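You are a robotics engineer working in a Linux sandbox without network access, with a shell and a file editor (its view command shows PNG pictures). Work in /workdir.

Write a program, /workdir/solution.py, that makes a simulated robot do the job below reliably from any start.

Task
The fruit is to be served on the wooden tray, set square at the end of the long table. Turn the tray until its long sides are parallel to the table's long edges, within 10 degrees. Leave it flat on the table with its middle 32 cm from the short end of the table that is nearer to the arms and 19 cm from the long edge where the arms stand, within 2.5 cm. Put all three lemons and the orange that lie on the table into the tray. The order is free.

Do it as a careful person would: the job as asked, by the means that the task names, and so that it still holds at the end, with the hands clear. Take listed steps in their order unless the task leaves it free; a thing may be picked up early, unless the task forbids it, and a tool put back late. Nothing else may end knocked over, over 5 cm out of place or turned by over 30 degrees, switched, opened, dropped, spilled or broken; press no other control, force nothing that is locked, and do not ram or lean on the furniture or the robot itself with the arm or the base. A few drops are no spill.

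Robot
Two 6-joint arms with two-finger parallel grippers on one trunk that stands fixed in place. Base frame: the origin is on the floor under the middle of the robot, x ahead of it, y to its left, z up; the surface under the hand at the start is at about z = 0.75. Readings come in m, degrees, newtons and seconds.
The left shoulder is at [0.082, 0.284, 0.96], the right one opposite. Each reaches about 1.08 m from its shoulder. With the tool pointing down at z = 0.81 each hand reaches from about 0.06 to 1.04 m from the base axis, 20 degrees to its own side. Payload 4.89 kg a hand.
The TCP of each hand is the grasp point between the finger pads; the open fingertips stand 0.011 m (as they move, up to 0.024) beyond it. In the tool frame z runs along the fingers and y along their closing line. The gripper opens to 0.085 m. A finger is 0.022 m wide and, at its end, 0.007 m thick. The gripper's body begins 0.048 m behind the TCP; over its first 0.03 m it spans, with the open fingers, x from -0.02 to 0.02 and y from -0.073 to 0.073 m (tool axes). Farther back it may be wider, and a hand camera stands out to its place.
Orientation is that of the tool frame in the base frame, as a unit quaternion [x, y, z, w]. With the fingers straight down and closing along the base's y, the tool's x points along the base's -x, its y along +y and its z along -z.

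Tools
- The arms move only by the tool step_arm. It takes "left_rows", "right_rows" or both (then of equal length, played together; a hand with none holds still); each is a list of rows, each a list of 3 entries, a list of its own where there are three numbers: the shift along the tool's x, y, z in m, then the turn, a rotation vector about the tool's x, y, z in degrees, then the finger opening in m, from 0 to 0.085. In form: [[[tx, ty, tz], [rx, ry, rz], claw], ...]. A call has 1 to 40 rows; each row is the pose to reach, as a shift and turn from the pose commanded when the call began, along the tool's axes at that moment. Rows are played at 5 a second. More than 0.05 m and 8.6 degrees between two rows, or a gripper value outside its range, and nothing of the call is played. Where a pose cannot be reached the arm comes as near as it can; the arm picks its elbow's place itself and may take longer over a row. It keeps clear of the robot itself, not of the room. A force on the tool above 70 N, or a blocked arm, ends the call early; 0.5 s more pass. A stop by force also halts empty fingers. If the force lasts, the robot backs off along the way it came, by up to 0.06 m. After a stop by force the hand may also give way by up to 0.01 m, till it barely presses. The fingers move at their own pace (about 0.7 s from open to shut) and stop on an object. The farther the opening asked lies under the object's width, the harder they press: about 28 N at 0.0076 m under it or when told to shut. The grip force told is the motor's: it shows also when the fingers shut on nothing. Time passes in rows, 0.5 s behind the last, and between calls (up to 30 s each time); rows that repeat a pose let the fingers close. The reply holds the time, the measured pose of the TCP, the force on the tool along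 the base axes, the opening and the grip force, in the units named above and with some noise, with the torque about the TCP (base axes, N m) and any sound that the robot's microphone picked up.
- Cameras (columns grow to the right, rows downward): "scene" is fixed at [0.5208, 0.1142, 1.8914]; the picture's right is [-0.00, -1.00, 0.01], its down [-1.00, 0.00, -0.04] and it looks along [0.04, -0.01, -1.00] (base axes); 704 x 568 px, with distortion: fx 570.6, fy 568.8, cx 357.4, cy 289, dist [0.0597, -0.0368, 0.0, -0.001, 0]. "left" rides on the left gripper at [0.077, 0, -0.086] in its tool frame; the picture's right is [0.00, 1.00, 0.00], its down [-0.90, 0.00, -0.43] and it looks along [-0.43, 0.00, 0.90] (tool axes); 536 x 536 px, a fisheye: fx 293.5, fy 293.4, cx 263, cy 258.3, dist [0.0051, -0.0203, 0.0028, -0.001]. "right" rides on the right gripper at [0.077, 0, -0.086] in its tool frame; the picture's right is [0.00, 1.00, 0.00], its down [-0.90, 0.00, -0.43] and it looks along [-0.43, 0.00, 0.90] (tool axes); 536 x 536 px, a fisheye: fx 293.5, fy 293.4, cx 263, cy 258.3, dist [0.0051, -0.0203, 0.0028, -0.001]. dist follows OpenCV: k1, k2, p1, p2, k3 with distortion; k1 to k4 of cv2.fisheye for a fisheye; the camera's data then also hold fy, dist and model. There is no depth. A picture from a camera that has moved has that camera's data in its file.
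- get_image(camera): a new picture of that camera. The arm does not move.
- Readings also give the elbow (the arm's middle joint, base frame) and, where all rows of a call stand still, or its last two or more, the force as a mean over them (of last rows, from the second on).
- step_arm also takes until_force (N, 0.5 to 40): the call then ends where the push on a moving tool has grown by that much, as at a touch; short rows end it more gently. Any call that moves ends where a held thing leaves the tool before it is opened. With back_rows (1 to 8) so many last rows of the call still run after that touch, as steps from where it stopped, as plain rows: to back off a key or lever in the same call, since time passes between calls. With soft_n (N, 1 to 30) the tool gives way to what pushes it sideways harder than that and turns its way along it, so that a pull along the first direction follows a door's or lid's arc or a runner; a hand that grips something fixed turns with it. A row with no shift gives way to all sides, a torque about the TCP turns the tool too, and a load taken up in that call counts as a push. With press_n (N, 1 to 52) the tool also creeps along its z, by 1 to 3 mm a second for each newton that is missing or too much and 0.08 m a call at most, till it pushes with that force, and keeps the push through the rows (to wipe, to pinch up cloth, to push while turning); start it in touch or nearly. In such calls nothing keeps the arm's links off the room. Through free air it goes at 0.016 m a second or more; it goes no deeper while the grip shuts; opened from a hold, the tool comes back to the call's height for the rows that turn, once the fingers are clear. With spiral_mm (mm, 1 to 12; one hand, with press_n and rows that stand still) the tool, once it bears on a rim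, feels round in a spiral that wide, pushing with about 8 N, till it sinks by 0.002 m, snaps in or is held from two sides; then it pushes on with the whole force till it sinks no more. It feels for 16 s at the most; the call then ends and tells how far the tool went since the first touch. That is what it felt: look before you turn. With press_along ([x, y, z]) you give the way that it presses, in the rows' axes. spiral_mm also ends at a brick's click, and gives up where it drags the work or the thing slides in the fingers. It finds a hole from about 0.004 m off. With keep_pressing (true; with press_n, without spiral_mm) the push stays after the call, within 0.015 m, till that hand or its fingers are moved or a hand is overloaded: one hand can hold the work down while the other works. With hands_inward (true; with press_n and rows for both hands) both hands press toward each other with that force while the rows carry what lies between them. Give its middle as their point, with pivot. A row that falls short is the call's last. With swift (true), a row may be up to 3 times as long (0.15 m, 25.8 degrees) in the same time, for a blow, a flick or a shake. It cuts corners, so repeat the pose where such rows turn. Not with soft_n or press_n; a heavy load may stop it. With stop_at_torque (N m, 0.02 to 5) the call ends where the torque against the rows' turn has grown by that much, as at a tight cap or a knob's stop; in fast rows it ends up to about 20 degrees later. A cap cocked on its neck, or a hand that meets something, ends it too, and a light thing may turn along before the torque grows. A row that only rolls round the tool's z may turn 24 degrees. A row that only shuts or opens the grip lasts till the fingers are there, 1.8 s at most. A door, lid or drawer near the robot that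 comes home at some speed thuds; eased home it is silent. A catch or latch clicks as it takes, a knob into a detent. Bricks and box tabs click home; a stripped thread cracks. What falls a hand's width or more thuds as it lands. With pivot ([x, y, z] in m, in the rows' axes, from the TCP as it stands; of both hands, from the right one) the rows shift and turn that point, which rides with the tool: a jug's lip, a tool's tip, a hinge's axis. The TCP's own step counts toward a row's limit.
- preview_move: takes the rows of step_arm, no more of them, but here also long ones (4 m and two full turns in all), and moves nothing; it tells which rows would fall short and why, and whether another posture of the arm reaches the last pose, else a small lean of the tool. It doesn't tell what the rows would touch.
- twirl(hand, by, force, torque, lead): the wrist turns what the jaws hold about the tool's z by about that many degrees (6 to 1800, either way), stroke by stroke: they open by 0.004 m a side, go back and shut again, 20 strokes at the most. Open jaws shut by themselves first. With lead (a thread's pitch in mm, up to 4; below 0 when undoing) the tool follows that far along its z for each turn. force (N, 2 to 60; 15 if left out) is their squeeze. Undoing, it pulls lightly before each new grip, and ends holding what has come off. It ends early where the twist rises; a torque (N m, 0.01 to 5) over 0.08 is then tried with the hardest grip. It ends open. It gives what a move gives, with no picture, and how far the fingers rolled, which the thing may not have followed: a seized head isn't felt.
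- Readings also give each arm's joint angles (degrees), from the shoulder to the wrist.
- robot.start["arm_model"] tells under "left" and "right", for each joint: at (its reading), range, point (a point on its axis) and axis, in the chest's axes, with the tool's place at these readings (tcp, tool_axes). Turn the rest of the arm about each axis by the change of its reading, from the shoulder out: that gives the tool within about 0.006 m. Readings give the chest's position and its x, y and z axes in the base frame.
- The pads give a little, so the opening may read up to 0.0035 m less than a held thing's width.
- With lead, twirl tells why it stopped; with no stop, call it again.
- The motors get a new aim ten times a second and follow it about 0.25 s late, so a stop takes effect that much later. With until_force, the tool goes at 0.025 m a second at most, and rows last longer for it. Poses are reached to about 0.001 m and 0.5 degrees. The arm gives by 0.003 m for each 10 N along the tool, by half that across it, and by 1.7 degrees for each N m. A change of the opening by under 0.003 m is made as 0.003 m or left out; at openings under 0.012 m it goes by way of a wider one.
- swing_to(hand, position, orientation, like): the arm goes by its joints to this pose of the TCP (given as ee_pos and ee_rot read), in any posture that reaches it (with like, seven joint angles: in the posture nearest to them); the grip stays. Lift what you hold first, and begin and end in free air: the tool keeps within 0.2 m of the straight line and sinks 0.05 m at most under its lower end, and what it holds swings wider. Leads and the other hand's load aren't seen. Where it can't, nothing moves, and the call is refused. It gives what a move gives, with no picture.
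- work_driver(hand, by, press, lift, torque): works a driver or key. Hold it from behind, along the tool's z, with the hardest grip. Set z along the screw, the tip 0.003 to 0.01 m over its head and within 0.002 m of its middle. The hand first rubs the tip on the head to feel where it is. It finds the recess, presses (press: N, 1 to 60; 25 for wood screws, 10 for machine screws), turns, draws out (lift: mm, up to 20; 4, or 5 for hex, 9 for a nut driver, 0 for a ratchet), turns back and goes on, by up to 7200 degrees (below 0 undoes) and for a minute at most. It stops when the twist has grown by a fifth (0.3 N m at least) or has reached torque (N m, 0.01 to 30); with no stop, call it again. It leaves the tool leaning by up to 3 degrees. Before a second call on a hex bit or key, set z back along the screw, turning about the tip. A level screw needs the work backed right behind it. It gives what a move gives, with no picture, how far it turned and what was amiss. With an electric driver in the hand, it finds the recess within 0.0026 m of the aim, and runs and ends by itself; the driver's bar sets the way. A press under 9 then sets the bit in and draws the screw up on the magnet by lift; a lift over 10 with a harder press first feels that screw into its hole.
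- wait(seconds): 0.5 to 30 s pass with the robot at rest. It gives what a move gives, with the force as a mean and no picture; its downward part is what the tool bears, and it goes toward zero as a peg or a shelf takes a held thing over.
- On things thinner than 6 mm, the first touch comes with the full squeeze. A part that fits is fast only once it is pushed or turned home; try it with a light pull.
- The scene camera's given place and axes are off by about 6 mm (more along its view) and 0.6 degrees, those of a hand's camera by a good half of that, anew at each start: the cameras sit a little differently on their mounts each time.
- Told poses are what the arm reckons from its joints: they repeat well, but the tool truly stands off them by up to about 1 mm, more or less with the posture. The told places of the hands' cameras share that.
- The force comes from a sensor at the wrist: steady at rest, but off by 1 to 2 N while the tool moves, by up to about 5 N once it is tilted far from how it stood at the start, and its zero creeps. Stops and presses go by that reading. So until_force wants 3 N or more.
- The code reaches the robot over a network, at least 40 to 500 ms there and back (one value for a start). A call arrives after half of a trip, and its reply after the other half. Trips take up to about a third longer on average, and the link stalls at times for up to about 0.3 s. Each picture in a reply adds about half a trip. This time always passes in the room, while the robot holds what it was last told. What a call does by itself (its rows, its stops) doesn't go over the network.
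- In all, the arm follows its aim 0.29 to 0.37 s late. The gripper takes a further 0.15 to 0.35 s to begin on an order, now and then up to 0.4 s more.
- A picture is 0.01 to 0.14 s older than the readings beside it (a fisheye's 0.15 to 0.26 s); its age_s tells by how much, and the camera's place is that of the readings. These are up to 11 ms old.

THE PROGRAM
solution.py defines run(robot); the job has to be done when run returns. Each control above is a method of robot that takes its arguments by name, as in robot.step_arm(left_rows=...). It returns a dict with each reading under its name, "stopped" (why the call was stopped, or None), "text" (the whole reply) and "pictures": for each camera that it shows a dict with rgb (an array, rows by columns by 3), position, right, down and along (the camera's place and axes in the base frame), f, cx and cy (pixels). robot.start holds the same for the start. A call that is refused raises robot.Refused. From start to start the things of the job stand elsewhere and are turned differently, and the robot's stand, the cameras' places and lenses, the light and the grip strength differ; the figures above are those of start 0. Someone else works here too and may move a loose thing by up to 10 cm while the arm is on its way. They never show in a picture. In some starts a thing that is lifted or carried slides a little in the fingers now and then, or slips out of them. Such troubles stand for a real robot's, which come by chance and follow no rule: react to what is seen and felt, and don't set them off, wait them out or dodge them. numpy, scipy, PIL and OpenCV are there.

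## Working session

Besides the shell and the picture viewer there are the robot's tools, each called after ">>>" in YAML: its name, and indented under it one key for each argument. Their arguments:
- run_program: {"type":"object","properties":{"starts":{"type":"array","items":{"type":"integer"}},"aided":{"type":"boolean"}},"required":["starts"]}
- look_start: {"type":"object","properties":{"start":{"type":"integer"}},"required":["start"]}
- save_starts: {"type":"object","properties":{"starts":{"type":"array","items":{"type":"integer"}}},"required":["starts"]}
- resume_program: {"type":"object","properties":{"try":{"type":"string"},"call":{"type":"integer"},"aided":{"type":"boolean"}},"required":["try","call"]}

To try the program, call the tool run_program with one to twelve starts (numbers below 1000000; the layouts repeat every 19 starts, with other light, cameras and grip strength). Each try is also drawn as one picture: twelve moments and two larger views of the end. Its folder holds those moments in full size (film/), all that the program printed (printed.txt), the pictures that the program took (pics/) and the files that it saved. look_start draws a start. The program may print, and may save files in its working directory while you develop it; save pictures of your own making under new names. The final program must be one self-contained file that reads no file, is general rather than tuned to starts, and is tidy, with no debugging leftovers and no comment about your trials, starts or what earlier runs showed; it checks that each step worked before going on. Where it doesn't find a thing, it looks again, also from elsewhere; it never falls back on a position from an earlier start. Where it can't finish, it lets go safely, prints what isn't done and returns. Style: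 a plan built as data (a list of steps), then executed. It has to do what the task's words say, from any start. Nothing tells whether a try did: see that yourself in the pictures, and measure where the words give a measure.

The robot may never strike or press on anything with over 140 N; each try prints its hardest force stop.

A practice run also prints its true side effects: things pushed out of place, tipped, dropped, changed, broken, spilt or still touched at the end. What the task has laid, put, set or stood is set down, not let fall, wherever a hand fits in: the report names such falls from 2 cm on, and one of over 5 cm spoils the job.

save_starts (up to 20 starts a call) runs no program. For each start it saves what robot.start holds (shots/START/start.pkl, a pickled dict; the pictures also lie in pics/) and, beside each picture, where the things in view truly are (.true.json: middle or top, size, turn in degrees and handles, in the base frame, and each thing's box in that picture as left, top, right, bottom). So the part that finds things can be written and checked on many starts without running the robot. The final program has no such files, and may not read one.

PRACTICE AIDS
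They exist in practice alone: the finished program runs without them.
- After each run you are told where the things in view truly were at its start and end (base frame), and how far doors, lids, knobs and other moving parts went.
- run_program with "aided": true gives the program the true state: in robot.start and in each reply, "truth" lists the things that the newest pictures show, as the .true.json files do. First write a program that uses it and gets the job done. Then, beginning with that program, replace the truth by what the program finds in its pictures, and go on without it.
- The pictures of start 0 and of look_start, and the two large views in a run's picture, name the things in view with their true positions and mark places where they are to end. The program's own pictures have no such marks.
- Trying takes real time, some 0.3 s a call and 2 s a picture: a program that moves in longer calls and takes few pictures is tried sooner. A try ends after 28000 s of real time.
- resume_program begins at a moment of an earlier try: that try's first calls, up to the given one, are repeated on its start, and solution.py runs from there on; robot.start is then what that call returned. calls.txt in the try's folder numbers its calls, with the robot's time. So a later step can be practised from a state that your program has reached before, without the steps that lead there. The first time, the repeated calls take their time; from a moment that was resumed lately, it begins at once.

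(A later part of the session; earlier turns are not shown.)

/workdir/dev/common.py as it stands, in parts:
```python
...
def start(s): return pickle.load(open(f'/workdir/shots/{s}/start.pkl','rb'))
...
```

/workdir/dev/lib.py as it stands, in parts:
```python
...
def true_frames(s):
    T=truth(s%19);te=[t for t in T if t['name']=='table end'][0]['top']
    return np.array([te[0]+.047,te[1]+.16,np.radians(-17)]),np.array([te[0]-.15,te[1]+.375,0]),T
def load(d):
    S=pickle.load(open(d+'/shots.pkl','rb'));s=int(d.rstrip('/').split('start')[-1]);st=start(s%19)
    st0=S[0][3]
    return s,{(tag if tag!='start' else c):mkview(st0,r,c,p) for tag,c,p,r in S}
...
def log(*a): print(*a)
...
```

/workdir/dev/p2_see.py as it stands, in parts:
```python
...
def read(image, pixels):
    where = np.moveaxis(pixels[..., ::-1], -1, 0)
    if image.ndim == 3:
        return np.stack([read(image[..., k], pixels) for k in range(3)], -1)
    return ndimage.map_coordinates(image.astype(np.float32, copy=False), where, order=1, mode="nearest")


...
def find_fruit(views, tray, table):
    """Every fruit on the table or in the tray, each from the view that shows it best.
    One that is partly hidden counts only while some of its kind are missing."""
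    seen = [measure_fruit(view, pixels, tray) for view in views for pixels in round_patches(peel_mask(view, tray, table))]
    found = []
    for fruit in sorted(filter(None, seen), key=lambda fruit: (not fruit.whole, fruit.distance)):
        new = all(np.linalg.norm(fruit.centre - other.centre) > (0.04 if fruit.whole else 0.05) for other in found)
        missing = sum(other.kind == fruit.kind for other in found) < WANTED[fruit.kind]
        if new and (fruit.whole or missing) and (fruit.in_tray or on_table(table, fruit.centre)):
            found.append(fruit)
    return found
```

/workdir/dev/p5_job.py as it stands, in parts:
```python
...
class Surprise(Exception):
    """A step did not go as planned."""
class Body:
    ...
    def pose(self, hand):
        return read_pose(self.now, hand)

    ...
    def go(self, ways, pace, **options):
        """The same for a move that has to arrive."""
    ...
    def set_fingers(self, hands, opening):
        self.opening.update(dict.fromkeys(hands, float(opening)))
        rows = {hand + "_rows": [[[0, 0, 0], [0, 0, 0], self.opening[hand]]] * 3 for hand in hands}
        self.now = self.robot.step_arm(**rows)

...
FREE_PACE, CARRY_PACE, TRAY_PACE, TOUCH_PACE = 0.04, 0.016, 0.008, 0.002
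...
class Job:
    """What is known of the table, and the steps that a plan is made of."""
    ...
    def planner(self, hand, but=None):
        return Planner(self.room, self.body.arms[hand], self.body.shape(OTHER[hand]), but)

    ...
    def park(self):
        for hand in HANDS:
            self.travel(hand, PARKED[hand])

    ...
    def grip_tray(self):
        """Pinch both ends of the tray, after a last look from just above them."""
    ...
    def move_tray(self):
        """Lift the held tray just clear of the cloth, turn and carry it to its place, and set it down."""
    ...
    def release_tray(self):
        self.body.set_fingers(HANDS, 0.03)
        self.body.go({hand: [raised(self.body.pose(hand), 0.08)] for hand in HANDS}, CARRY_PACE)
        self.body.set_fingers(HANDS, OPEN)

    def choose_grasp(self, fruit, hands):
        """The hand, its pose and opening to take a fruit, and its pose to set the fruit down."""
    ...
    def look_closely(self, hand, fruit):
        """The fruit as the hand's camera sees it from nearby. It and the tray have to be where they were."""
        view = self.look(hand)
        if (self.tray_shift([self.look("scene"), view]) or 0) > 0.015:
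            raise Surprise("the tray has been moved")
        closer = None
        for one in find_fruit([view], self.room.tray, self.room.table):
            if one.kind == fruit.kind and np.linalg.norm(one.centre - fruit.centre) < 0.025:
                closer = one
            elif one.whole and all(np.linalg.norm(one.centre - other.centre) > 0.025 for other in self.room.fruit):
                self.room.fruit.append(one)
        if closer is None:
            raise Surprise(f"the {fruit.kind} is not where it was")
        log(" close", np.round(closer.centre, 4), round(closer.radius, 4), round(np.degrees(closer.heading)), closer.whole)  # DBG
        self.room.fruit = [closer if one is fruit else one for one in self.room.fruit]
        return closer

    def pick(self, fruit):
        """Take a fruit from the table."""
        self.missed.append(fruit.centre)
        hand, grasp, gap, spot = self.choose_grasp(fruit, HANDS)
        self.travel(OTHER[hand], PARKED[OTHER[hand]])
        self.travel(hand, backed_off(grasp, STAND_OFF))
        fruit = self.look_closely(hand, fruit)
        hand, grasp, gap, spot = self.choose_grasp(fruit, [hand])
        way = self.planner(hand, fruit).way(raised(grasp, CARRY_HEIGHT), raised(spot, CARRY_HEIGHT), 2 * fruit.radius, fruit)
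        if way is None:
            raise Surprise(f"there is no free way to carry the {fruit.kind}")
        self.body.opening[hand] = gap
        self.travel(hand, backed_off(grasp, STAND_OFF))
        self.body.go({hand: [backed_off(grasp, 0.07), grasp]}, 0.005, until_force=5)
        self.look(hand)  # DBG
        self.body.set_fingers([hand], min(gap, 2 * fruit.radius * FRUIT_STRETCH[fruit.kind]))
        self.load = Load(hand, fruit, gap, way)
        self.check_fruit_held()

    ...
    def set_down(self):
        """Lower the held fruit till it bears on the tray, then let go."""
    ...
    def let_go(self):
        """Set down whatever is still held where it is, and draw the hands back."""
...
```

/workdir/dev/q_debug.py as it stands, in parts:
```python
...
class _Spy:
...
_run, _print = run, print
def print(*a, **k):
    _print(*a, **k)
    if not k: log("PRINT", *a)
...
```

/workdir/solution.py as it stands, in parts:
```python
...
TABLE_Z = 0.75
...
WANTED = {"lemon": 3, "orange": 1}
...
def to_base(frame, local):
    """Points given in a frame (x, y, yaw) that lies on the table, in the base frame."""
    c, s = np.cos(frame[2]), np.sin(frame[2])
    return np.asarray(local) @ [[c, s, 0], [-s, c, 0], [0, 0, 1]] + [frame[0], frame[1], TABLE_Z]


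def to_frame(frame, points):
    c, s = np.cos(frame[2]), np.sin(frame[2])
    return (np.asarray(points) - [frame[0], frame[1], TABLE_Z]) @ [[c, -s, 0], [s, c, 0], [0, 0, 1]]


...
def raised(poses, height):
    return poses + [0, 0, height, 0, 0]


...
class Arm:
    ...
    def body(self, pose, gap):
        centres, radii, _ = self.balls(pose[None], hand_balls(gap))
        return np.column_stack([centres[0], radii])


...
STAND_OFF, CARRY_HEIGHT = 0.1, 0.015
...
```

```bash
cd /workdir/dev; python - <<'E'
p='p2_see.py';s=open(p).read()
s=s.replace("key=lambda fruit: (not fruit.whole, fruit.distance)):","key=lambda fruit: (not fruit.whole, fruit.in_tray, fruit.distance)):")
open(p,'w').write(s)
p='p5_job.py';s=open(p).read()
s=s.replace("""                closer = one
""","""                closer = one if one.whole or one.radius > 0.9 * fruit.radius else fruit
""")
s=s.replace("""        way = self.planner(hand, fruit).way(raised(grasp, CARRY_HEIGHT), raised(spot, CARRY_HEIGHT), 2 * fruit.radius, fruit)
""","""        hanging = fruit._replace(radius=max(fruit.radius, grasp[2] - TABLE_Z))
        way = self.planner(hand, fruit).way(*raised(np.array([grasp, spot]), CARRY_HEIGHT), 2 * fruit.radius, hanging)
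""")
open(p,'w').write(s)
E
cat > r_test.py <<'E'


import os, re
def _premove_tray(robot, d):
    job = Job(robot); job.let_go(); job.look_over()
    goal = job.room.tray + [d[0], d[1], np.radians(d[2])]
    job.tray_goal = lambda: goal
    job.grip_tray(); job.move_tray(); job.release_tray(); job.park()
    log("PREMOVED tray", goal)
    return job.body.now

def _premove_fruit(robot, moves):
    job = Job(robot); job.let_go(); job.look_over()
    for where, to in moves:
        fruit = min(job.room.fruit, key=lambda f: np.linalg.norm(to_frame(job.room.table, f.centre)[:2] - where))
        target = to_base(job.room.table, [*to, 0])
        def choose(fruit, hands):
            hand, grasp, gap, spot = Job.choose_grasp(job, fruit, hands)
            spot = grasp.copy(); spot[:2] = target[:2]
            return hand, grasp, gap, spot
        job.choose_grasp = choose
        job.pick(fruit); job.carry(); job.set_down()
        log("PREMOVED", fruit.kind, target)
    job.park()
    return job.body.now

def _slips(shares):
    old = Job.carry
    def carry(self):
        if shares:
            k = shares.pop(0)
            if k is not None:
                way = self.load.way
                self.body.go({self.load.hand: way[:max(2, int(k * len(way)))]}, CARRY_PACE)
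                keep = self.body.opening[self.load.hand]
                self.body.set_fingers([self.load.hand], self.body.gap(self.load.hand) + 0.012)
                log("SLIP at", np.round(self.body.pose(self.load.hand), 3))
                raise Surprise("test slip")
        old(self)
    Job.carry = carry

def _beliefs(shifts):
    old = Job.look_over
    def look_over(self):
        old(self)
        if shifts:
            what, d = shifts.pop(0)
            if what == "tray": self.room.tray = self.room.tray + d
            if what == "fruit": self.room.fruit = [f._replace(centre=f.centre + d) for f in self.room.fruit]
            log("BELIEF", what, d)
    Job.look_over = look_over

def run(robot):
    robot = _Spy(robot)
    try: n = int(open("/tmp/case").read())
    except Exception: n = 0
    log("cwd", os.getcwd())
    key = tuple(np.round(robot.start["left_ee_pos"], 2)); log(key)
    m = re.search(r"start(\d+)", os.getcwd())
    case = CASES[int(m.group(1))] if m else CASES[None]
    log("CASE", case)
    if case[0] == "tray": robot.start = {**robot.start, **_premove_tray(robot, case[1])}
    if case[0] == "fruit": robot.start = {**robot.start, **_premove_fruit(robot, case[1])}
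    if case[0] == "slip": _slips(list(case[1]))
    if case[0] == "belief": _beliefs(list(case[1]))
    _run(robot)
E
cat > cases.py <<'E'
CASES={None:("slip",[0.15,0.5,None,0.3]),
 71:("slip",[0.15,0.5,None,0.3])}
E
cat > test.sh <<'E'
cd /workdir/dev; cat p[0-9]_*.py q_debug.py r_test.py cases.py > ../solution.py; python -m py_compile ../solution.py
E
sh test.sh; python - <<'E'
import sys;sys.path.insert(0,'/workdir/dev')
from lib import *
for n in range(19):
    tt,tb,T=true_frames(n)
    print(n,[k for k in range(71,110) if k%19==n],np.round(tb[:2],2),[(t['name'][0],np.round(to_frame(tb,t['centre'])[:2],2).tolist()) for t in T if t['name'] in WANTED])
E
```

```text
0 [76, 95] [0.54 0.57] [('l', [0.28, -0.79]), ('l', [0.11, -0.61]), ('l', [0.08, -0.81]), ('o', [0.36, -0.66])]
1 [77, 96] [0.59 0.52] [('l', [0.28, -0.79]), ('l', [0.04, -0.65]), ('l', [0.08, -0.81]), ('o', [0.36, -0.66])]
2 [78, 97] [0.59 0.48] [('l', [0.28, -0.79]), ('l', [0.16, -0.6]), ('l', [0.05, -0.66]), ('o', [0.36, -0.66])]
3 [79, 98] [0.54 0.48] [('l', [0.28, -0.79]), ('l', [0.15, -0.62]), ('l', [0.08, -0.81]), ('o', [0.36, -0.66])]
4 [80, 99] [0.49 0.52] [('l', [0.28, -0.79]), ('l', [0.1, -0.65]), ('l', [0.08, -0.81]), ('o', [0.36, -0.66])]
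5 [81, 100] [0.59 0.52] [('l', [0.28, -0.79]), ('l', [0.18, -0.67]), ('l', [0.08, -0.64]), ('o', [0.36, -0.66])]
6 [82, 101] [0.54 0.57] [('l', [0.28, -0.79]), ('l', [0.13, -0.64]), ('l', [0.08, -0.81]), ('o', [0.36, -0.66])]
7 [83, 102] [0.49 0.57] [('l', [0.28, -0.79]), ('l', [0.09, -0.61]), ('l', [0.08, -0.81]), ('o', [0.36, -0.66])]
8 [84, 103] [0.49 0.52] [('l', [0.28, -0.79]), ('l', [0.13, -0.66]), ('l', [0.08, -0.81]), ('o', [0.36, -0.66])]
9 [85, 104] [0.54 0.52] [('l', [0.28, -0.79]), ('l', [0.05, -0.63]), ('l', [0.08, -0.81]), ('o', [0.36, -0.66])]
10 [86, 105] [0.54 0.48] [('l', [0.28, -0.79]), ('l', [0.15, -0.64]), ('l', [0.03, -0.65]), ('o', [0.36, -0.66])]
11 [87, 106] [0.59 0.48] [('l', [0.28, -0.79]), ('l', [0.17, -0.6]), ('l', [0.08, -0.81]), ('o', [0.36, -0.66])]
12 [88, 107] [0.54 0.52] [('l', [0.28, -0.79]), ('l', [0.17, -0.66]), ('l', [0.07, -0.64]), ('o', [0.36, -0.66])]
13 [89, 108] [0.59 0.52] [('l', [0.28, -0.79]), ('l', [0.18, -0.67]), ('l', [0.09, -0.64]), ('o', [0.36, -0.66])]
14 [71, 90, 109] [0.54 0.52] [('l', [0.28, -0.79]), ('l', [0.13, -0.62]), ('l', [0.08, -0.81]), ('o', [0.36, -0.66])]
15 [72, 91] [0.54 0.52] [('l', [0.28, -0.79]), ('l', [0.1, -0.65]), ('l', [0.08, -0.81]), ('o', [0.36, -0.66])]
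16 [73, 92] [0.59 0.57] [('l', [0.28, -0.79]), ('l', [0.14, -0.64]), ('l', [0.08, -0.81]), ('o', [0.36, -0.66])]
17 [74, 93] [0.49 0.52] [('l', [0.28, -0.79]), ('l', [0.17, -0.61]), ('l', [0.08, -0.81]), ('o', [0.36, -0.66])]
18 [75, 94] [0.54 0.57] [('l', [0.28, -0.79]), ('l', [0.13, -0.65]), ('l', [0.08, -0.81]), ('o', [0.36, -0.66])]
```

>>> run_program:
  starts: [71]
  aided: true

```text
start 71: the program ran to its end; ended at 447 s after 191 calls; force stops 0; side effects: none; picture: runs/015_start71/film.png
truly, at the start (base frame, m): wooden tray middle [0.737, 0.31, 0.783], turned -107.0 degrees; table end top [0.69, 0.15, 0.75], turned -90.0 degrees; lemon middle [0.816, -0.266, 0.775], turned -50.0 degrees; tray top [0.737, 0.31, 0.761], turned -107.0 degrees; lemon middle [0.672, -0.094, 0.776], turned 126.0 degrees; lemon middle [0.62, -0.284, 0.778], turned -90.0 degrees; orange middle [0.897, -0.139, 0.784], turned -123.0 degrees; tied ruscus bunch middle [0.942, -0.246, 1.038], turned -90.0 degrees; sketched canvas middle [0.781, -0.517, 0.891], turned -94.0 degrees; table easel middle [0.774, -0.512, 0.855], turned -94.0 degrees; glass vase middle [0.911, -0.263, 0.842], turned -90.0 degrees; easel back leg middle [0.816, -0.515, 0.85], turned to 26.0 degrees (shut 0.0, open 26.0)
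truly, at the end (base frame, m): wooden tray middle [0.721, 0.225, 0.781], turned -94.0 degrees; table end top [0.69, 0.15, 0.75], turned -90.0 degrees; lemon middle [0.781, 0.173, 0.784], turned -32.0 degrees; tray top [0.721, 0.225, 0.759], turned -94.0 degrees; lemon middle [0.698, 0.062, 0.785], turned 125.0 degrees; lemon middle [0.667, 0.301, 0.787], turned -110.0 degrees; orange middle [0.786, 0.327, 0.793], turned -124.0 degrees; sketched canvas middle [0.781, -0.517, 0.891], turned -94.0 degrees; table easel middle [0.774, -0.512, 0.855], turned -94.0 degrees; paper slip middle [0.642, -0.672, 0.755], its own corners [[0.636, -0.652, 0.756], [0.636, -0.691, 0.755], [0.649, -0.691, 0.755], [0.649, -0.652, 0.756]], 100% lying open; flat paint brush middle [0.666, -0.682, 0.76], turned 97.0 degrees; ball pen middle [0.655, -0.68, 0.76], turned -82.0 degrees; glass palette middle [0.671, -0.666, 0.753], turned -88.0 degrees; linen placemat middle [0.725, -0.552, 0.751], its own corners [[0.611, -0.393, 0.751], [0.613, -0.713, 0.751], [0.839, -0.711, 0.751], [0.837, -0.391, 0.751]], 100% lying open
truly, parts that move: easel back leg turns from 0 (shut) to 26 (open) degrees: 26 at the start, 14.5 to 26 on the way, 14.5 at the end; wing nut turns from -180 (shut) to 0 (open) degrees: -0 at the start, -0 to -0 on the way, -0 at the end; easel back leg turns from 0 (shut) to 26 (open) degrees: 14.5 at the start, 14.5 to 14.5 on the way, 14.5 at the end; easel back leg turns from 0 (shut) to 26 (open) degrees: 26 at the start, 26 to 26 on the way, 26 at the end
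Looking again, as test slip.
Looking again, as test slip.
Looking again, as test slip.
The tray is set and the fruit is served.
```

```bash
cd /workdir; grep -v "STOP\|held\|see tray" runs/015_start71/log.txt | cut -c1-200
```

```text
   0.0 cwd /workdir/runs/015_start71
   0.0 (np.float64(0.57), np.float64(0.27), np.float64(0.99))
   0.0 CASE ('slip', [0.15, 0.5, None, 0.3])
  33.0    MOVED half burnt candle [ 0.935 -0.572  0.892] -70.0
  44.7 survey [0.37 0.25 0.01] [0.5456 0.5255 0.0019] [ 0.7372  0.3097 -0.2967] [[0.915, -0.258, 0.061, 0.19], [0.928, 0.039, 0.049, 0.136]] [[-0.06, -0.97, -0.0], [-0.01, -0.71, 0.08]]
  64.2 look [ 0.7373  0.31   -0.2955] [ 0.7211  0.224  -0.0679] [('l', [0.674, -0.097], 1), ('l', [0.62, -0.28], 1), ('l', [0.813, -0.263], 1), ('o', [0.898, -0.141], 1)]
  80.8  tray [(0.0108, [1.0, 5.3, 0.1]), (0.0108, [-2.5, -6.1, 0.1])]
  85.2    MOVED wooden tray [0.72  0.225 0.79 ] -94.0
  85.2  tray [(0.0108, [0.9, 5.0, -5.1]), (0.0108, [-0.7, -4.3, -4.5])]
  87.3    MOVED wooden tray [0.721 0.224 0.783] -94.0
  90.3  tray [(0.0108, [0.3, 0.9, 0.5]), (0.0108, [0.0, 0.8, -0.6])]
 121.6 look [ 0.7211  0.224  -0.0655] [ 0.7208  0.224  -0.0682] [('l', [0.674, -0.096], 1), ('l', [0.62, -0.28], 1), ('l', [0.815, -0.264], 1), ('o', [0.901, -0.14], 1)]
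 121.6  grasp lemon [ 0.674 -0.096  0.776] 0.0257 125 [0.2 0.2] left 0.078 [-50.   0.] [0.67 0.3 ] [-60.   0.]
 131.4  close [ 0.6731 -0.097   0.7756] 0.0256 125 True
 131.4  grasp lemon [ 0.673 -0.097  0.776] 0.0256 125 [0.2] left 0.077 [-50.   0.] [0.67 0.3 ] [-60.   0.]
 152.6    MOVED lemon [ 0.689 -0.061  0.806] 125.0
 154.5    MOVED lemon [ 0.689 -0.06   0.776] 126.0
 154.5 SLIP at [ 0.69  -0.063  0.807 -0.884 -0.004]
 154.5 PRINT Looking again, as test slip.
 176.9 look [ 0.7212  0.2237 -0.0663] [ 0.7207  0.224  -0.069 ] [('l', [0.691, -0.061], 1), ('l', [0.62, -0.28], 1), ('l', [0.814, -0.264], 1), ('o', [0.9, -0.14], 1)]
 176.9  grasp lemon [ 0.691 -0.061  0.776] 0.026 120 [0.3 0.3] left 0.078 [-65.   0.] [0.67 0.3 ] [-60.   0.]
 186.5  close [ 0.69   -0.0632  0.7755] 0.0255 305 True
 186.5  grasp lemon [ 0.69  -0.063  0.776] 0.0255 305 [0.3] left 0.077 [-60.   0.] [0.67 0.3 ] [-60.   0.]
 211.3    MOVED lemon [0.698 0.062 0.809] 125.0
 213.1    MOVED lemon [0.698 0.062 0.785] 125.0
 213.1 SLIP at [ 7.00e-01  5.90e-02  8.09e-01 -1.05e+00 -1.00e-03]
 213.1 PRINT Looking again, as test slip.
 234.9 look [ 0.7212  0.2239 -0.0655] [ 0.7206  0.224  -0.0692] [('l', [0.62, -0.28], 1), ('l', [0.814, -0.264], 1), ('o', [0.9, -0.14], 1), ('l', [0.7, 0.058], 1)]
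 234.9  grasp lemon [ 0.62  -0.28   0.778] 0.0282 90 [0.6 0.6] left 0.083 [80.  0.] [0.67 0.3 ] [60.  0.]
 245.3  close [ 0.6198 -0.2822  0.778 ] 0.028 270 True
 245.3  grasp lemon [ 0.62  -0.282  0.778] 0.028 270 [0.6] left 0.083 [80.  0.] [0.67 0.3 ] [60.  0.]
 270.6    MOVED lemon [ 0.768 -0.003  0.853] -100.0
 276.5    MOVED lemon [0.666 0.301 0.802] -110.0
 279.4    MOVED lemon [0.667 0.301 0.787] -110.0
 285.7  grasp lemon [ 0.814 -0.264  0.776] 0.0255 140 [1.1 0.9] right 0.078 [-25.  30.] [0.78 0.18] [-20.  30.]
 293.2  close [ 0.8143 -0.2626  0.7753] 0.0253 145 True
 293.2  grasp lemon [ 0.814 -0.263  0.775] 0.0253 145 [0.8] right 0.077 [-25.  30.] [0.78 0.18] [-20.  30.]
 315.4    MOVED lemon [ 0.807 -0.163  0.792] -48.0
 317.5    MOVED lemon [ 0.807 -0.163  0.775] -47.0
 317.5 SLIP at [ 0.805 -0.161  0.796 -0.417  0.522]
 317.5 PRINT Looking again, as test slip.
 340.3 look [ 0.7213  0.224  -0.0659] [ 0.7204  0.2241 -0.0696] [('l', [0.806, -0.163], 1), ('o', [0.9, -0.143], 1), ('l', [0.668, 0.303], 1), ('l', [0.699, 0.06], 1)]
 340.3  grasp lemon [ 0.806 -0.163  0.775] 0.0249 130 [0.7 0.6] right 0.076 [-45.  25.] [0.78 0.18] [-20.  25.]
 345.4  close [ 0.8052 -0.1608  0.775 ] 0.025 320 True
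 345.4  grasp lemon [ 0.805 -0.161  0.775] 0.025 320 [0.5] right 0.076 [-35.  25.] [0.78 0.18] [-20.  25.]
 372.5    MOVED lemon [0.781 0.173 0.798] -32.0
 375.2    MOVED lemon [0.781 0.173 0.784] -32.0
 381.9  grasp orange [ 0.9   -0.143  0.785] 0.0347 0 [1.9 2.4] left 0.085 [-45.  35.] [0.79 0.32] [-40.  35.]
 393.0  close [ 0.9002 -0.1422  0.7849] 0.0349 0 True
 393.0  grasp orange [ 0.9   -0.142  0.785] 0.0349 0 [1.9] left 0.085 [-40.  35.] [0.79 0.32] [-40.  35.]
 413.8    MOVED orange [0.778 0.096 0.819] -124.0
 419.1    MOVED orange [0.785 0.327 0.808] -124.0
 422.0    MOVED orange [0.786 0.327 0.792] -124.0
 443.1 look [ 0.7212  0.2239 -0.0658] [ 0.7204  0.224  -0.0697] [('l', [0.668, 0.303], 1), ('o', [0.785, 0.326], 1), ('l', [0.778, 0.174], 1), ('l', [0.699, 0.059], 1)]
 447.1 PRINT The tray is set and the fruit is served.
```

```bash
cd /workdir/dev; cat > cases.py <<'E'
CASES={72:("tray",(-0.07,0.05,10)),73:("tray",(0.04,0.09,0)),74:("tray",(0,-0.09,0)),
75:("fruit",[((0.13,-0.65),(0.13,-0.555))]),
76:("fruit",[((0.36,-0.66),(0.29,-0.59)),((0.28,-0.79),(0.25,-0.88)),((0.11,-0.61),(0.04,-0.70))]),
77:("fruit",[((0.04,-0.65),(0.145,-0.79))]),
78:("belief",[("tray",np.array([0.03,-0.06,0.1])),("none",0),("fruit",np.array([0.05,0.05,0]))]),
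79:("tray",(-0.1,0,0))}
E
sh test.sh
```

```text
(no output)
```

>>> run_program:
  starts: [72,73,74,75,76,77,78,79]
  aided: true

```text
start 72: the program ran to its end; ended at 474 s after 197 calls; force stops 0; side effects: none; picture: runs/016_start72/film.png
truly, at the start (base frame, m): wooden tray middle [0.737, 0.31, 0.783], turned -107.0 degrees; table end top [0.69, 0.15, 0.75], turned -90.0 degrees; lemon middle [0.816, -0.266, 0.775], turned -50.0 degrees; tray top [0.737, 0.31, 0.761], turned -107.0 degrees; lemon middle [0.636, -0.123, 0.776], turned 103.0 degrees; lemon middle [0.62, -0.284, 0.778], turned -90.0 degrees; orange middle [0.897, -0.139, 0.784], turned -123.0 degrees; sketched canvas middle [0.781, -0.517, 0.891], turned -94.0 degrees; table easel middle [0.774, -0.512, 0.855], turned -94.0 degrees; tied ruscus bunch middle [0.942, -0.246, 1.038], turned -90.0 degrees; easel back leg middle [0.816, -0.515, 0.85], turned to 26.0 degrees (shut 0.0, open 26.0); glass vase middle [0.911, -0.263, 0.842], turned -90.0 degrees
truly, at the end (base frame, m): wooden tray middle [0.719, 0.226, 0.781], turned -94.0 degrees; table end top [0.69, 0.15, 0.75], turned -90.0 degrees; lemon middle [0.788, 0.324, 0.784], turned -37.0 degrees; tray top [0.719, 0.226, 0.759], turned -94.0 degrees; lemon middle [0.663, 0.305, 0.785], turned 118.0 degrees; lemon middle [0.716, 0.178, 0.787], turned -104.0 degrees; orange middle [0.768, 0.088, 0.793], turned -112.0 degrees; sketched canvas middle [0.781, -0.517, 0.891], turned -94.0 degrees; table easel middle [0.774, -0.512, 0.855], turned -94.0 degrees; paper slip middle [0.642, -0.672, 0.755], its own corners [[0.636, -0.652, 0.756], [0.636, -0.691, 0.755], [0.649, -0.691, 0.755], [0.649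, -0.652, 0.756]], 100% lying open; flat paint brush middle [0.666, -0.682, 0.76], turned 97.0 degrees; ball pen middle [0.655, -0.68, 0.76], turned -82.0 degrees; glass palette middle [0.671, -0.666, 0.753], turned -88.0 degrees
truly, parts that move: easel back leg turns from 0 (shut) to 26 (open) degrees: 26 at the start, 14.5 to 26 on the way, 14.5 at the end; wing nut turns from -180 (shut) to 0 (open) degrees: -0 at the start, -0 to -0 on the way, -0 at the end; easel back leg turns from 0 (shut) to 26 (open) degrees: 26 at the start, 26 to 26 on the way, 26 at the end; easel back leg turns from 0 (shut) to 26 (open) degrees: 14.5 at the start, 14.5 to 14.5 on the way, 14.5 at the end
The tray is set and the fruit is served.

start 73: the program ran to its end; ended at 390 s after 181 calls; force stops 0; side effects: none; picture: runs/016_start73/film.png
truly, at the start (base frame, m): wooden tray middle [0.787, 0.36, 0.783], turned -107.0 degrees; table end top [0.74, 0.2, 0.75], turned -90.0 degrees; lemon middle [0.866, -0.216, 0.775], turned -50.0 degrees; tray top [0.787, 0.36, 0.761], turned -107.0 degrees; lemon middle [0.727, -0.064, 0.776], turned -115.0 degrees; lemon middle [0.67, -0.234, 0.778], turned -90.0 degrees; orange middle [0.947, -0.089, 0.784], turned -123.0 degrees; sketched canvas middle [0.831, -0.467, 0.891], turned -94.0 degrees; table easel middle [0.824, -0.462, 0.855], turned -94.0 degrees; easel back leg middle [0.866, -0.465, 0.85], turned to 26.0 degrees (shut 0.0, open 26.0); tied ruscus bunch middle [0.992, -0.196, 1.038], turned -90.0 degrees; glass vase middle [0.961, -0.213, 0.842], turned -90.0 degrees; linen placemat middle [0.775, -0.502, 0.751], its own corners [[0.661, -0.343, 0.751], [0.663, -0.663, 0.751],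 [0.889, -0.661, 0.751], [0.887, -0.341, 0.751]], 100% lying open
truly, at the end (base frame, m): wooden tray middle [0.827, 0.451, 0.783], turned -107.0 degrees; table end top [0.74, 0.2, 0.75], turned -90.0 degrees; lemon middle [0.866, -0.216, 0.775], turned -50.0 degrees; tray top [0.827, 0.451, 0.761], turned -107.0 degrees; lemon middle [0.727, -0.064, 0.776], turned -115.0 degrees; lemon middle [0.67, -0.234, 0.778], turned -90.0 degrees; orange middle [0.947, -0.089, 0.784], turned -123.0 degrees; paper slip middle [0.692, -0.622, 0.755], its own corners [[0.686, -0.602, 0.756], [0.686, -0.641, 0.755], [0.699, -0.641, 0.755], [0.699, -0.602, 0.756]], 100% lying open
truly, parts that move: easel back leg turns from 0 (shut) to 26 (open) degrees: 26 at the start, 14.5 to 26 on the way, 14.5 at the end; wing nut turns from -180 (shut) to 0 (open) degrees: -0 at the start, -0 to -0 on the way, -0 at the end
Looking again, as there is no free way for the right hand.
Looking again, as there is no free way for the right hand.
Looking again, as there is no free way for the right hand.
Looking again, as there is no free way for the right hand.
Looking again, as there is no free way for the right hand.
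Looking again, as there is no free way for the right hand.
Looking again, as there is no free way for the right hand.
Looking again, as there is no free way for the right hand.
Looking again, as there is no free way for the right hand.
Looking again, as there is no free way for the right hand.
Looking again, as there is no free way for the right hand.
Not done: the tray is not set at its place; 3 of 3 lemons not in the tray; 1 of 1 oranges not in the tray.

start 74: the program ran to its end; ended at 388 s after 170 calls; force stops 0; side effects: none; picture: runs/016_start74/film.png
truly, at the start (base frame, m): wooden tray middle [0.687, 0.31, 0.783], turned -107.0 degrees; table end top [0.64, 0.15, 0.75], turned -90.0 degrees; lemon middle [0.766, -0.266, 0.775], turned -50.0 degrees; tray top [0.687, 0.31, 0.761], turned -107.0 degrees; lemon middle [0.658, -0.084, 0.776], turned 103.0 degrees; lemon middle [0.57, -0.284, 0.778], turned -90.0 degrees; orange middle [0.847, -0.139, 0.784], turned -123.0 degrees; tied ruscus bunch middle [0.892, -0.246, 1.038], turned -90.0 degrees; glass vase middle [0.861, -0.263, 0.842], turned -90.0 degrees; sketched canvas middle [0.731, -0.517, 0.891], turned -94.0 degrees; table easel middle [0.724, -0.512, 0.855], turned -94.0 degrees; easel back leg middle [0.766, -0.515, 0.85], turned to 26.0 degrees (shut 0.0, open 26.0); half burnt candle middle [0.875, 0.043, 0.803], turned -70.0 degrees; candle glass middle [0.876, 0.041, 0.818], turned -90.0 degrees; linen placemat middle [0.675, -0.552, 0.751], its own corners [[0.561, -0.393, 0.751], [0.563, -0.713, 0.751], [0.789, -0.711, 0.751], [0.787, -0.391, 0.751]], 100% lying open
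truly, at the end (base frame, m): wooden tray middle [0.669, 0.225, 0.781], turned -93.0 degrees; table end top [0.64, 0.15, 0.75], turned -90.0 degrees; lemon middle [0.724, 0.082, 0.784], turned -49.0 degrees; tray top [0.669, 0.225, 0.759], turned -93.0 degrees; lemon middle [0.612, 0.305, 0.785], turned 118.0 degrees; lemon middle [0.666, 0.176, 0.787], turned -110.0 degrees; orange middle [0.73, 0.298, 0.793], turned -122.0 degrees; sketched canvas middle [0.731, -0.517, 0.891], turned -94.0 degrees; table easel middle [0.724, -0.512, 0.855], turned -94.0 degrees; paper slip middle [0.592, -0.672, 0.755], its own corners [[0.586, -0.652, 0.756], [0.586, -0.691, 0.755], [0.599, -0.691, 0.755], [0.599, -0.652, 0.756]], 100% lying open; flat paint brush middle [0.616, -0.682, 0.76], turned 97.0 degrees; easel back leg middle [0.766, -0.515, 0.85], turned to 26.0 degrees (shut 0.0, open 26.0); ball pen middle [0.605, -0.68, 0.76], turned -82.0 degrees; glass palette middle [0.621, -0.666, 0.753], turned -88.0 degrees; linen placemat middle [0.675, -0.552, 0.751], its own corners [[0.561, -0.393, 0.751], [0.563, -0.713, 0.751], [0.789, -0.711, 0.751], [0.787, -0.391, 0.751]], 100% lying open; workshop card middle [0.669, -0.653, 0.751], its own corners [[0.578, -0.591, 0.751], [0.575, -0.711, 0.751], [0.76, -0.714, 0.751], [0.763, -0.594, 0.751]], 100% lying open
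truly, parts that move: easel back leg turns from 0 (shut) to 26 (open) degrees: 26 at the start, 14.5 to 26 on the way, 26 at the end; wing nut turns from -180 (shut) to 0 (open) degrees: -0 at the start, -0 to -0 on the way, -0 at the end; easel back leg turns from 0 (shut) to 26 (open) degrees: 14.5 at the start, 14.5 to 14.5 on the way, 14.5 at the end; easel back leg turns from 0 (shut) to 26 (open) degrees: 26 at the start, 26 to 26 on the way, 26 at the end
The tray is set and the fruit is served.

start 75: the program ran to its end; ended at 403 s after 171 calls; force stops 0; side effects: none; picture: runs/016_start75/film.png
truly, at the start (base frame, m): wooden tray middle [0.737, 0.36, 0.783], turned -107.0 degrees; table end top [0.69, 0.2, 0.75], turned -90.0 degrees; lemon middle [0.816, -0.216, 0.775], turned -50.0 degrees; tray top [0.737, 0.36, 0.761], turned -107.0 degrees; lemon middle [0.669, -0.073, 0.776], turned 29.0 degrees; lemon middle [0.62, -0.234, 0.778], turned -90.0 degrees; orange middle [0.897, -0.089, 0.784], turned -123.0 degrees; tied ruscus bunch middle [0.942, -0.196, 1.038], turned -90.0 degrees; glass vase middle [0.911, -0.213, 0.842], turned -90.0 degrees; sketched canvas middle [0.781, -0.467, 0.891], turned -94.0 degrees; table easel middle [0.774, -0.462, 0.855], turned -94.0 degrees; easel back leg middle [0.816, -0.465, 0.85], turned to 26.0 degrees (shut 0.0, open 26.0); half burnt candle middle [0.925, 0.093, 0.803], turned -70.0 degrees; linen placemat middle [0.725, -0.502, 0.751], its own corners [[0.611, -0.343, 0.751], [0.613, -0.663, 0.751], [0.839, -0.661, 0.751], [0.837, -0.341, 0.751]], 100% lying open; candle glass middle [0.926, 0.091, 0.818], turned -90.0 degrees
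truly, at the end (base frame, m): wooden tray middle [0.72, 0.276, 0.781], turned -94.0 degrees; table end top [0.69, 0.2, 0.75], turned -90.0 degrees; lemon middle [0.786, 0.285, 0.784], turned -30.0 degrees; tray top [0.72, 0.276, 0.759], turned -94.0 degrees; lemon middle [0.668, 0.359, 0.785], turned 37.0 degrees; lemon middle [0.653, 0.203, 0.787], turned -115.0 degrees; orange middle [0.77, 0.139, 0.793], turned -138.0 degrees; sketched canvas middle [0.781, -0.467, 0.891], turned -94.0 degrees; paper slip middle [0.642, -0.622, 0.755], its own corners [[0.636, -0.602, 0.756], [0.636, -0.641, 0.755], [0.649, -0.641, 0.755], [0.649, -0.602, 0.756]], 100% lying open; ball pen middle [0.655, -0.63, 0.76], turned -82.0 degrees; flat paint brush middle [0.666, -0.632, 0.76], turned 97.0 degrees; table easel middle [0.774, -0.462, 0.855], turned -94.0 degrees; glass palette middle [0.671, -0.616, 0.753], turned -88.0 degrees; linen placemat middle [0.725, -0.502, 0.751], its own corners [[0.611, -0.343, 0.751], [0.613, -0.663, 0.751], [0.839, -0.661, 0.751], [0.837, -0.341, 0.751]], 100% lying open
truly, parts that move: easel back leg turns from 0 (shut) to 26 (open) degrees: 26 at the start, 14.5 to 26 on the way, 14.5 at the end; wing nut turns from -180 (shut) to 0 (open) degrees: -0 at the start, -0 to -0 on the way, -0 at the end; easel back leg turns from 0 (shut) to 26 (open) degrees: 14.5 at the start, 14.5 to 14.5 on the way, 14.5 at the end; easel back leg turns from 0 (shut) to 26 (open) degrees: 26 at the start, 26 to 26 on the way, 26 at the end
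The tray is set and the fruit is served.

start 76: the program crashed; ended at 85 s after 44 calls; force stops 0; side effects: none; picture: runs/016_start76/film.png
truly, at the start (base frame, m): wooden tray middle [0.737, 0.36, 0.783], turned -107.0 degrees; table end top [0.69, 0.2, 0.75], turned -90.0 degrees; lemon middle [0.816, -0.216, 0.775], turned -50.0 degrees; tray top [0.737, 0.36, 0.761], turned -107.0 degrees; lemon middle [0.652, -0.036, 0.776], turned 176.0 degrees; lemon middle [0.62, -0.234, 0.778], turned -90.0 degrees; orange middle [0.897, -0.089, 0.784], turned -123.0 degrees; sketched canvas middle [0.781, -0.467, 0.891], turned -94.0 degrees; table easel middle [0.774, -0.462, 0.855], turned -94.0 degrees; tied ruscus bunch middle [0.942, -0.196, 1.038], turned -90.0 degrees; glass vase middle [0.911, -0.213, 0.842], turned -90.0 degrees; easel back leg middle [0.816, -0.465, 0.85], turned to 26.0 degrees (shut 0.0, open 26.0)
truly, at the end (base frame, m): wooden tray middle [0.737, 0.36, 0.783], turned -107.0 degrees; table end top [0.69, 0.2, 0.75], turned -90.0 degrees; lemon middle [0.816, -0.216, 0.775], turned -50.0 degrees; tray top [0.737, 0.36, 0.761], turned -107.0 degrees; lemon middle [0.652, -0.036, 0.776], turned 176.0 degrees; lemon middle [0.62, -0.234, 0.778], turned -90.0 degrees; orange middle [0.834, -0.012, 0.784], turned -123.0 degrees; glass vase middle [0.911, -0.213, 0.842], turned -90.0 degrees; tied ruscus bunch middle [0.942, -0.196, 1.038], turned -90.0 degrees; table easel middle [0.774, -0.462, 0.855], turned -94.0 degrees; sketched canvas middle [0.781, -0.467, 0.891], turned -94.0 degrees; easel back leg middle [0.816, -0.465, 0.85], turned to 26.0 degrees (shut 0.0, open 26.0); half burnt candle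 middle [0.925, 0.093, 0.803], turned -70.0 degrees; candle glass middle [0.926, 0.091, 0.818], turned -90.0 degrees; linen placemat middle [0.725, -0.502, 0.751], its own corners [[0.611, -0.343, 0.751], [0.613, -0.663, 0.751], [0.839, -0.661, 0.751], [0.837, -0.341, 0.751]], 100% lying open; half burnt candle middle [0.935, -0.522, 0.892], turned -70.0 degrees
truly, parts that move: easel back leg turns from 0 (shut) to 26 (open) degrees: 26 at the start, 14.5 to 26 on the way, 26 at the end; wing nut turns from -180 (shut) to 0 (open) degrees: -0 at the start, -0 to -0 on the way, -0 at the end
Traceback (most recent call last):
  File "solution.py", line 1279, in run
    if case[0] == "fruit": robot.start = {**robot.start, **_premove_fruit(robot, case[1])}
                                                           ~~~~~~~~~~~~~~^^^^^^^^^^^^^^^^
  File "solution.py", line 1238, in _premove_fruit
    job.pick(fruit); job.carry(); job.set_down()
    ~~~~~~~~^^^^^^^
  File "solution.py", line 1073, in pick
    raise Surprise(f"there is no free way to carry the {fruit.kind}")
<run_path>.Surprise: there is no free way to carry the lemon

start 77: the program crashed; ended at 72 s after 30 calls; force stops 0; side effects: none; picture: runs/016_start77/film.png
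truly, at the start (base frame, m): wooden tray middle [0.787, 0.31, 0.783], turned -107.0 degrees; table end top [0.74, 0.15, 0.75], turned -90.0 degrees; lemon middle [0.866, -0.266, 0.775], turned -50.0 degrees; tray top [0.787, 0.31, 0.761], turned -107.0 degrees; lemon middle [0.629, -0.122, 0.776], turned -146.0 degrees; lemon middle [0.67, -0.284, 0.778], turned -90.0 degrees; orange middle [0.947, -0.139, 0.784], turned -123.0 degrees; sketched canvas middle [0.831, -0.517, 0.891], turned -94.0 degrees; table easel middle [0.824, -0.512, 0.855], turned -94.0 degrees; easel back leg middle [0.866, -0.515, 0.85], turned to 26.0 degrees (shut 0.0, open 26.0); linen placemat middle [0.775, -0.552, 0.751], its own corners [[0.661, -0.393, 0.751], [0.663, -0.713, 0.751], [0.889, -0.711, 0.751], [0.887, -0.391, 0.751]], 100% lying open; tied ruscus bunch middle [0.992, -0.246, 1.038], turned -90.0 degrees; glass vase middle [0.961, -0.263, 0.842], turned -90.0 degrees; half burnt candle middle [0.985, -0.572, 0.892], turned -70.0 degrees; paper slip middle [0.692, -0.672, 0.755], its own corners [[0.686, -0.652, 0.756], [0.686, -0.691, 0.755], [0.699, -0.691, 0.755], [0.699, -0.652, 0.756]], 100% lying open; flat paint brush middle [0.716, -0.682, 0.76], turned 97.0 degrees
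truly, at the end (base frame, m): wooden tray middle [0.787, 0.31, 0.783], turned -107.0 degrees; table end top [0.74, 0.15, 0.75], turned -90.0 degrees; lemon middle [0.866, -0.266, 0.775], turned -50.0 degrees; tray top [0.787, 0.31, 0.761], turned -107.0 degrees; lemon middle [0.629, -0.122, 0.776], turned -146.0 degrees; lemon middle [0.67, -0.284, 0.778], turned -90.0 degrees; orange middle [0.947, -0.139, 0.784], turned -123.0 degrees; glass vase middle [0.961, -0.263, 0.842], turned -90.0 degrees; half burnt candle middle [0.975, 0.043, 0.803], turned -70.0 degrees; candle glass middle [0.976, 0.041, 0.818], turned -90.0 degrees; tied ruscus bunch middle [0.992, -0.246, 1.038], turned -90.0 degrees; table easel middle [0.824, -0.512, 0.855], turned -94.0 degrees; sketched canvas middle [0.831, -0.517, 0.891], turned -94.0 degrees
truly, parts that move: easel back leg turns from 0 (shut) to 26 (open) degrees: 26 at the start, 14.5 to 26 on the way, 14.5 at the end; wing nut turns from -180 (shut) to 0 (open) degrees: -0 at the start, -0 to -0 on the way, -0 at the end
Traceback (most recent call last):
  File "solution.py", line 1279, in run
    if case[0] == "fruit": robot.start = {**robot.start, **_premove_fruit(robot, case[1])}
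                                                           ~~~~~~~~~~~~~~^^^^^^^^^^^^^^^^
  File "solution.py", line 1238, in _premove_fruit
    job.pick(fruit); job.carry(); job.set_down()
    ~~~~~~~~^^^^^^^
  File "solution.py", line 1073, in pick
    raise Surprise(f"there is no free way to carry the {fruit.kind}")
<run_path>.Surprise: there is no free way to carry the lemon

start 78: the program ran to its end; ended at 325 s after 152 calls; force stops 0; side effects: none; picture: runs/016_start78/film.png
truly, at the start (base frame, m): wooden tray middle [0.787, 0.26, 0.783], turned -107.0 degrees; table end top [0.74, 0.1, 0.75], turned -90.0 degrees; lemon middle [0.866, -0.316, 0.775], turned -50.0 degrees; tray top [0.787, 0.26, 0.761], turned -107.0 degrees; lemon middle [0.752, -0.123, 0.776], turned 81.0 degrees; lemon middle [0.642, -0.186, 0.778], turned -170.0 degrees; orange middle [0.947, -0.189, 0.784], turned -123.0 degrees; tied ruscus bunch middle [0.992, -0.296, 1.038], turned -90.0 degrees
truly, at the end (base frame, m): wooden tray middle [0.771, 0.174, 0.781], turned -94.0 degrees; table end top [0.74, 0.1, 0.75], turned -90.0 degrees; lemon middle [0.824, 0.033, 0.784], turned -44.0 degrees; tray top [0.771, 0.174, 0.759], turned -94.0 degrees; lemon middle [0.767, 0.132, 0.785], turned 71.0 degrees; lemon middle [0.714, 0.254, 0.787], turned 180.0 degrees; orange middle [0.838, 0.274, 0.793], turned -47.0 degrees
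truly, parts that move: easel back leg turns from 0 (shut) to 26 (open) degrees: 14.5 at the start, 14.5 to 26 on the way, 14.5 at the end; wing nut turns from -180 (shut) to 0 (open) degrees: -0 at the start, -0 to -0 on the way, -0 at the end; easel back leg turns from 0 (shut) to 26 (open) degrees: 26 at the start, 26 to 26 on the way, 26 at the end; easel back leg turns from 0 (shut) to 26 (open) degrees: 14.5 at the start, 14.5 to 14.5 on the way, 14.5 at the end
Looking again, as the tray is not where it was.
Looking again, as the lemon is not where it was.
The tray is set and the fruit is served.

start 79: the program ran to its end; ended at 428 s after 195 calls; force stops 0; side effects: none; picture: runs/016_start79/film.png
truly, at the start (base frame, m): wooden tray middle [0.737, 0.26, 0.783], turned -107.0 degrees; table end top [0.69, 0.1, 0.75], turned -90.0 degrees; lemon middle [0.816, -0.316, 0.775], turned -50.0 degrees; tray top [0.737, 0.26, 0.761], turned -107.0 degrees; lemon middle [0.693, -0.149, 0.776], turned -103.0 degrees; lemon middle [0.62, -0.334, 0.778], turned -90.0 degrees; orange middle [0.897, -0.189, 0.784], turned -123.0 degrees; tied ruscus bunch middle [0.942, -0.296, 1.038], turned -90.0 degrees; sketched canvas middle [0.781, -0.567, 0.891], turned -94.0 degrees; table easel middle [0.774, -0.562, 0.855], turned -94.0 degrees; glass vase middle [0.911, -0.313, 0.842], turned -90.0 degrees; easel back leg middle [0.816, -0.565, 0.85], turned to 26.0 degrees (shut 0.0, open 26.0); linen placemat middle [0.725, -0.602, 0.751], its own corners [[0.611, -0.443, 0.751], [0.613, -0.763, 0.751], [0.839, -0.761, 0.751], [0.837, -0.441, 0.751]], 100% lying open
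truly, at the end (base frame, m): wooden tray middle [0.72, 0.176, 0.781], turned -94.0 degrees; table end top [0.69, 0.1, 0.75], turned -90.0 degrees; lemon middle [0.774, 0.036, 0.784], turned -44.0 degrees; tray top [0.72, 0.176, 0.759], turned -94.0 degrees; lemon middle [0.665, 0.253, 0.785], turned -113.0 degrees; lemon middle [0.714, 0.129, 0.787], turned -110.0 degrees; orange middle [0.786, 0.249, 0.793], turned -133.0 degrees; sketched canvas middle [0.781, -0.567, 0.891], turned -94.0 degrees; table easel middle [0.774, -0.562, 0.855], turned -94.0 degrees
truly, parts that move: easel back leg turns from 0 (shut) to 26 (open) degrees: 26 at the start, 14.5 to 26 on the way, 14.5 at the end; wing nut turns from -180 (shut) to 0 (open) degrees: -0 at the start, -0 to -0 on the way, -0 at the end; easel back leg turns from 0 (shut) to 26 (open) degrees: 26 at the start, 26 to 26 on the way, 26 at the end; easel back leg turns from 0 (shut) to 26 (open) degrees: 14.5 at the start, 14.5 to 14.5 on the way, 14.5 at the end
The tray is set and the fruit is served.
```

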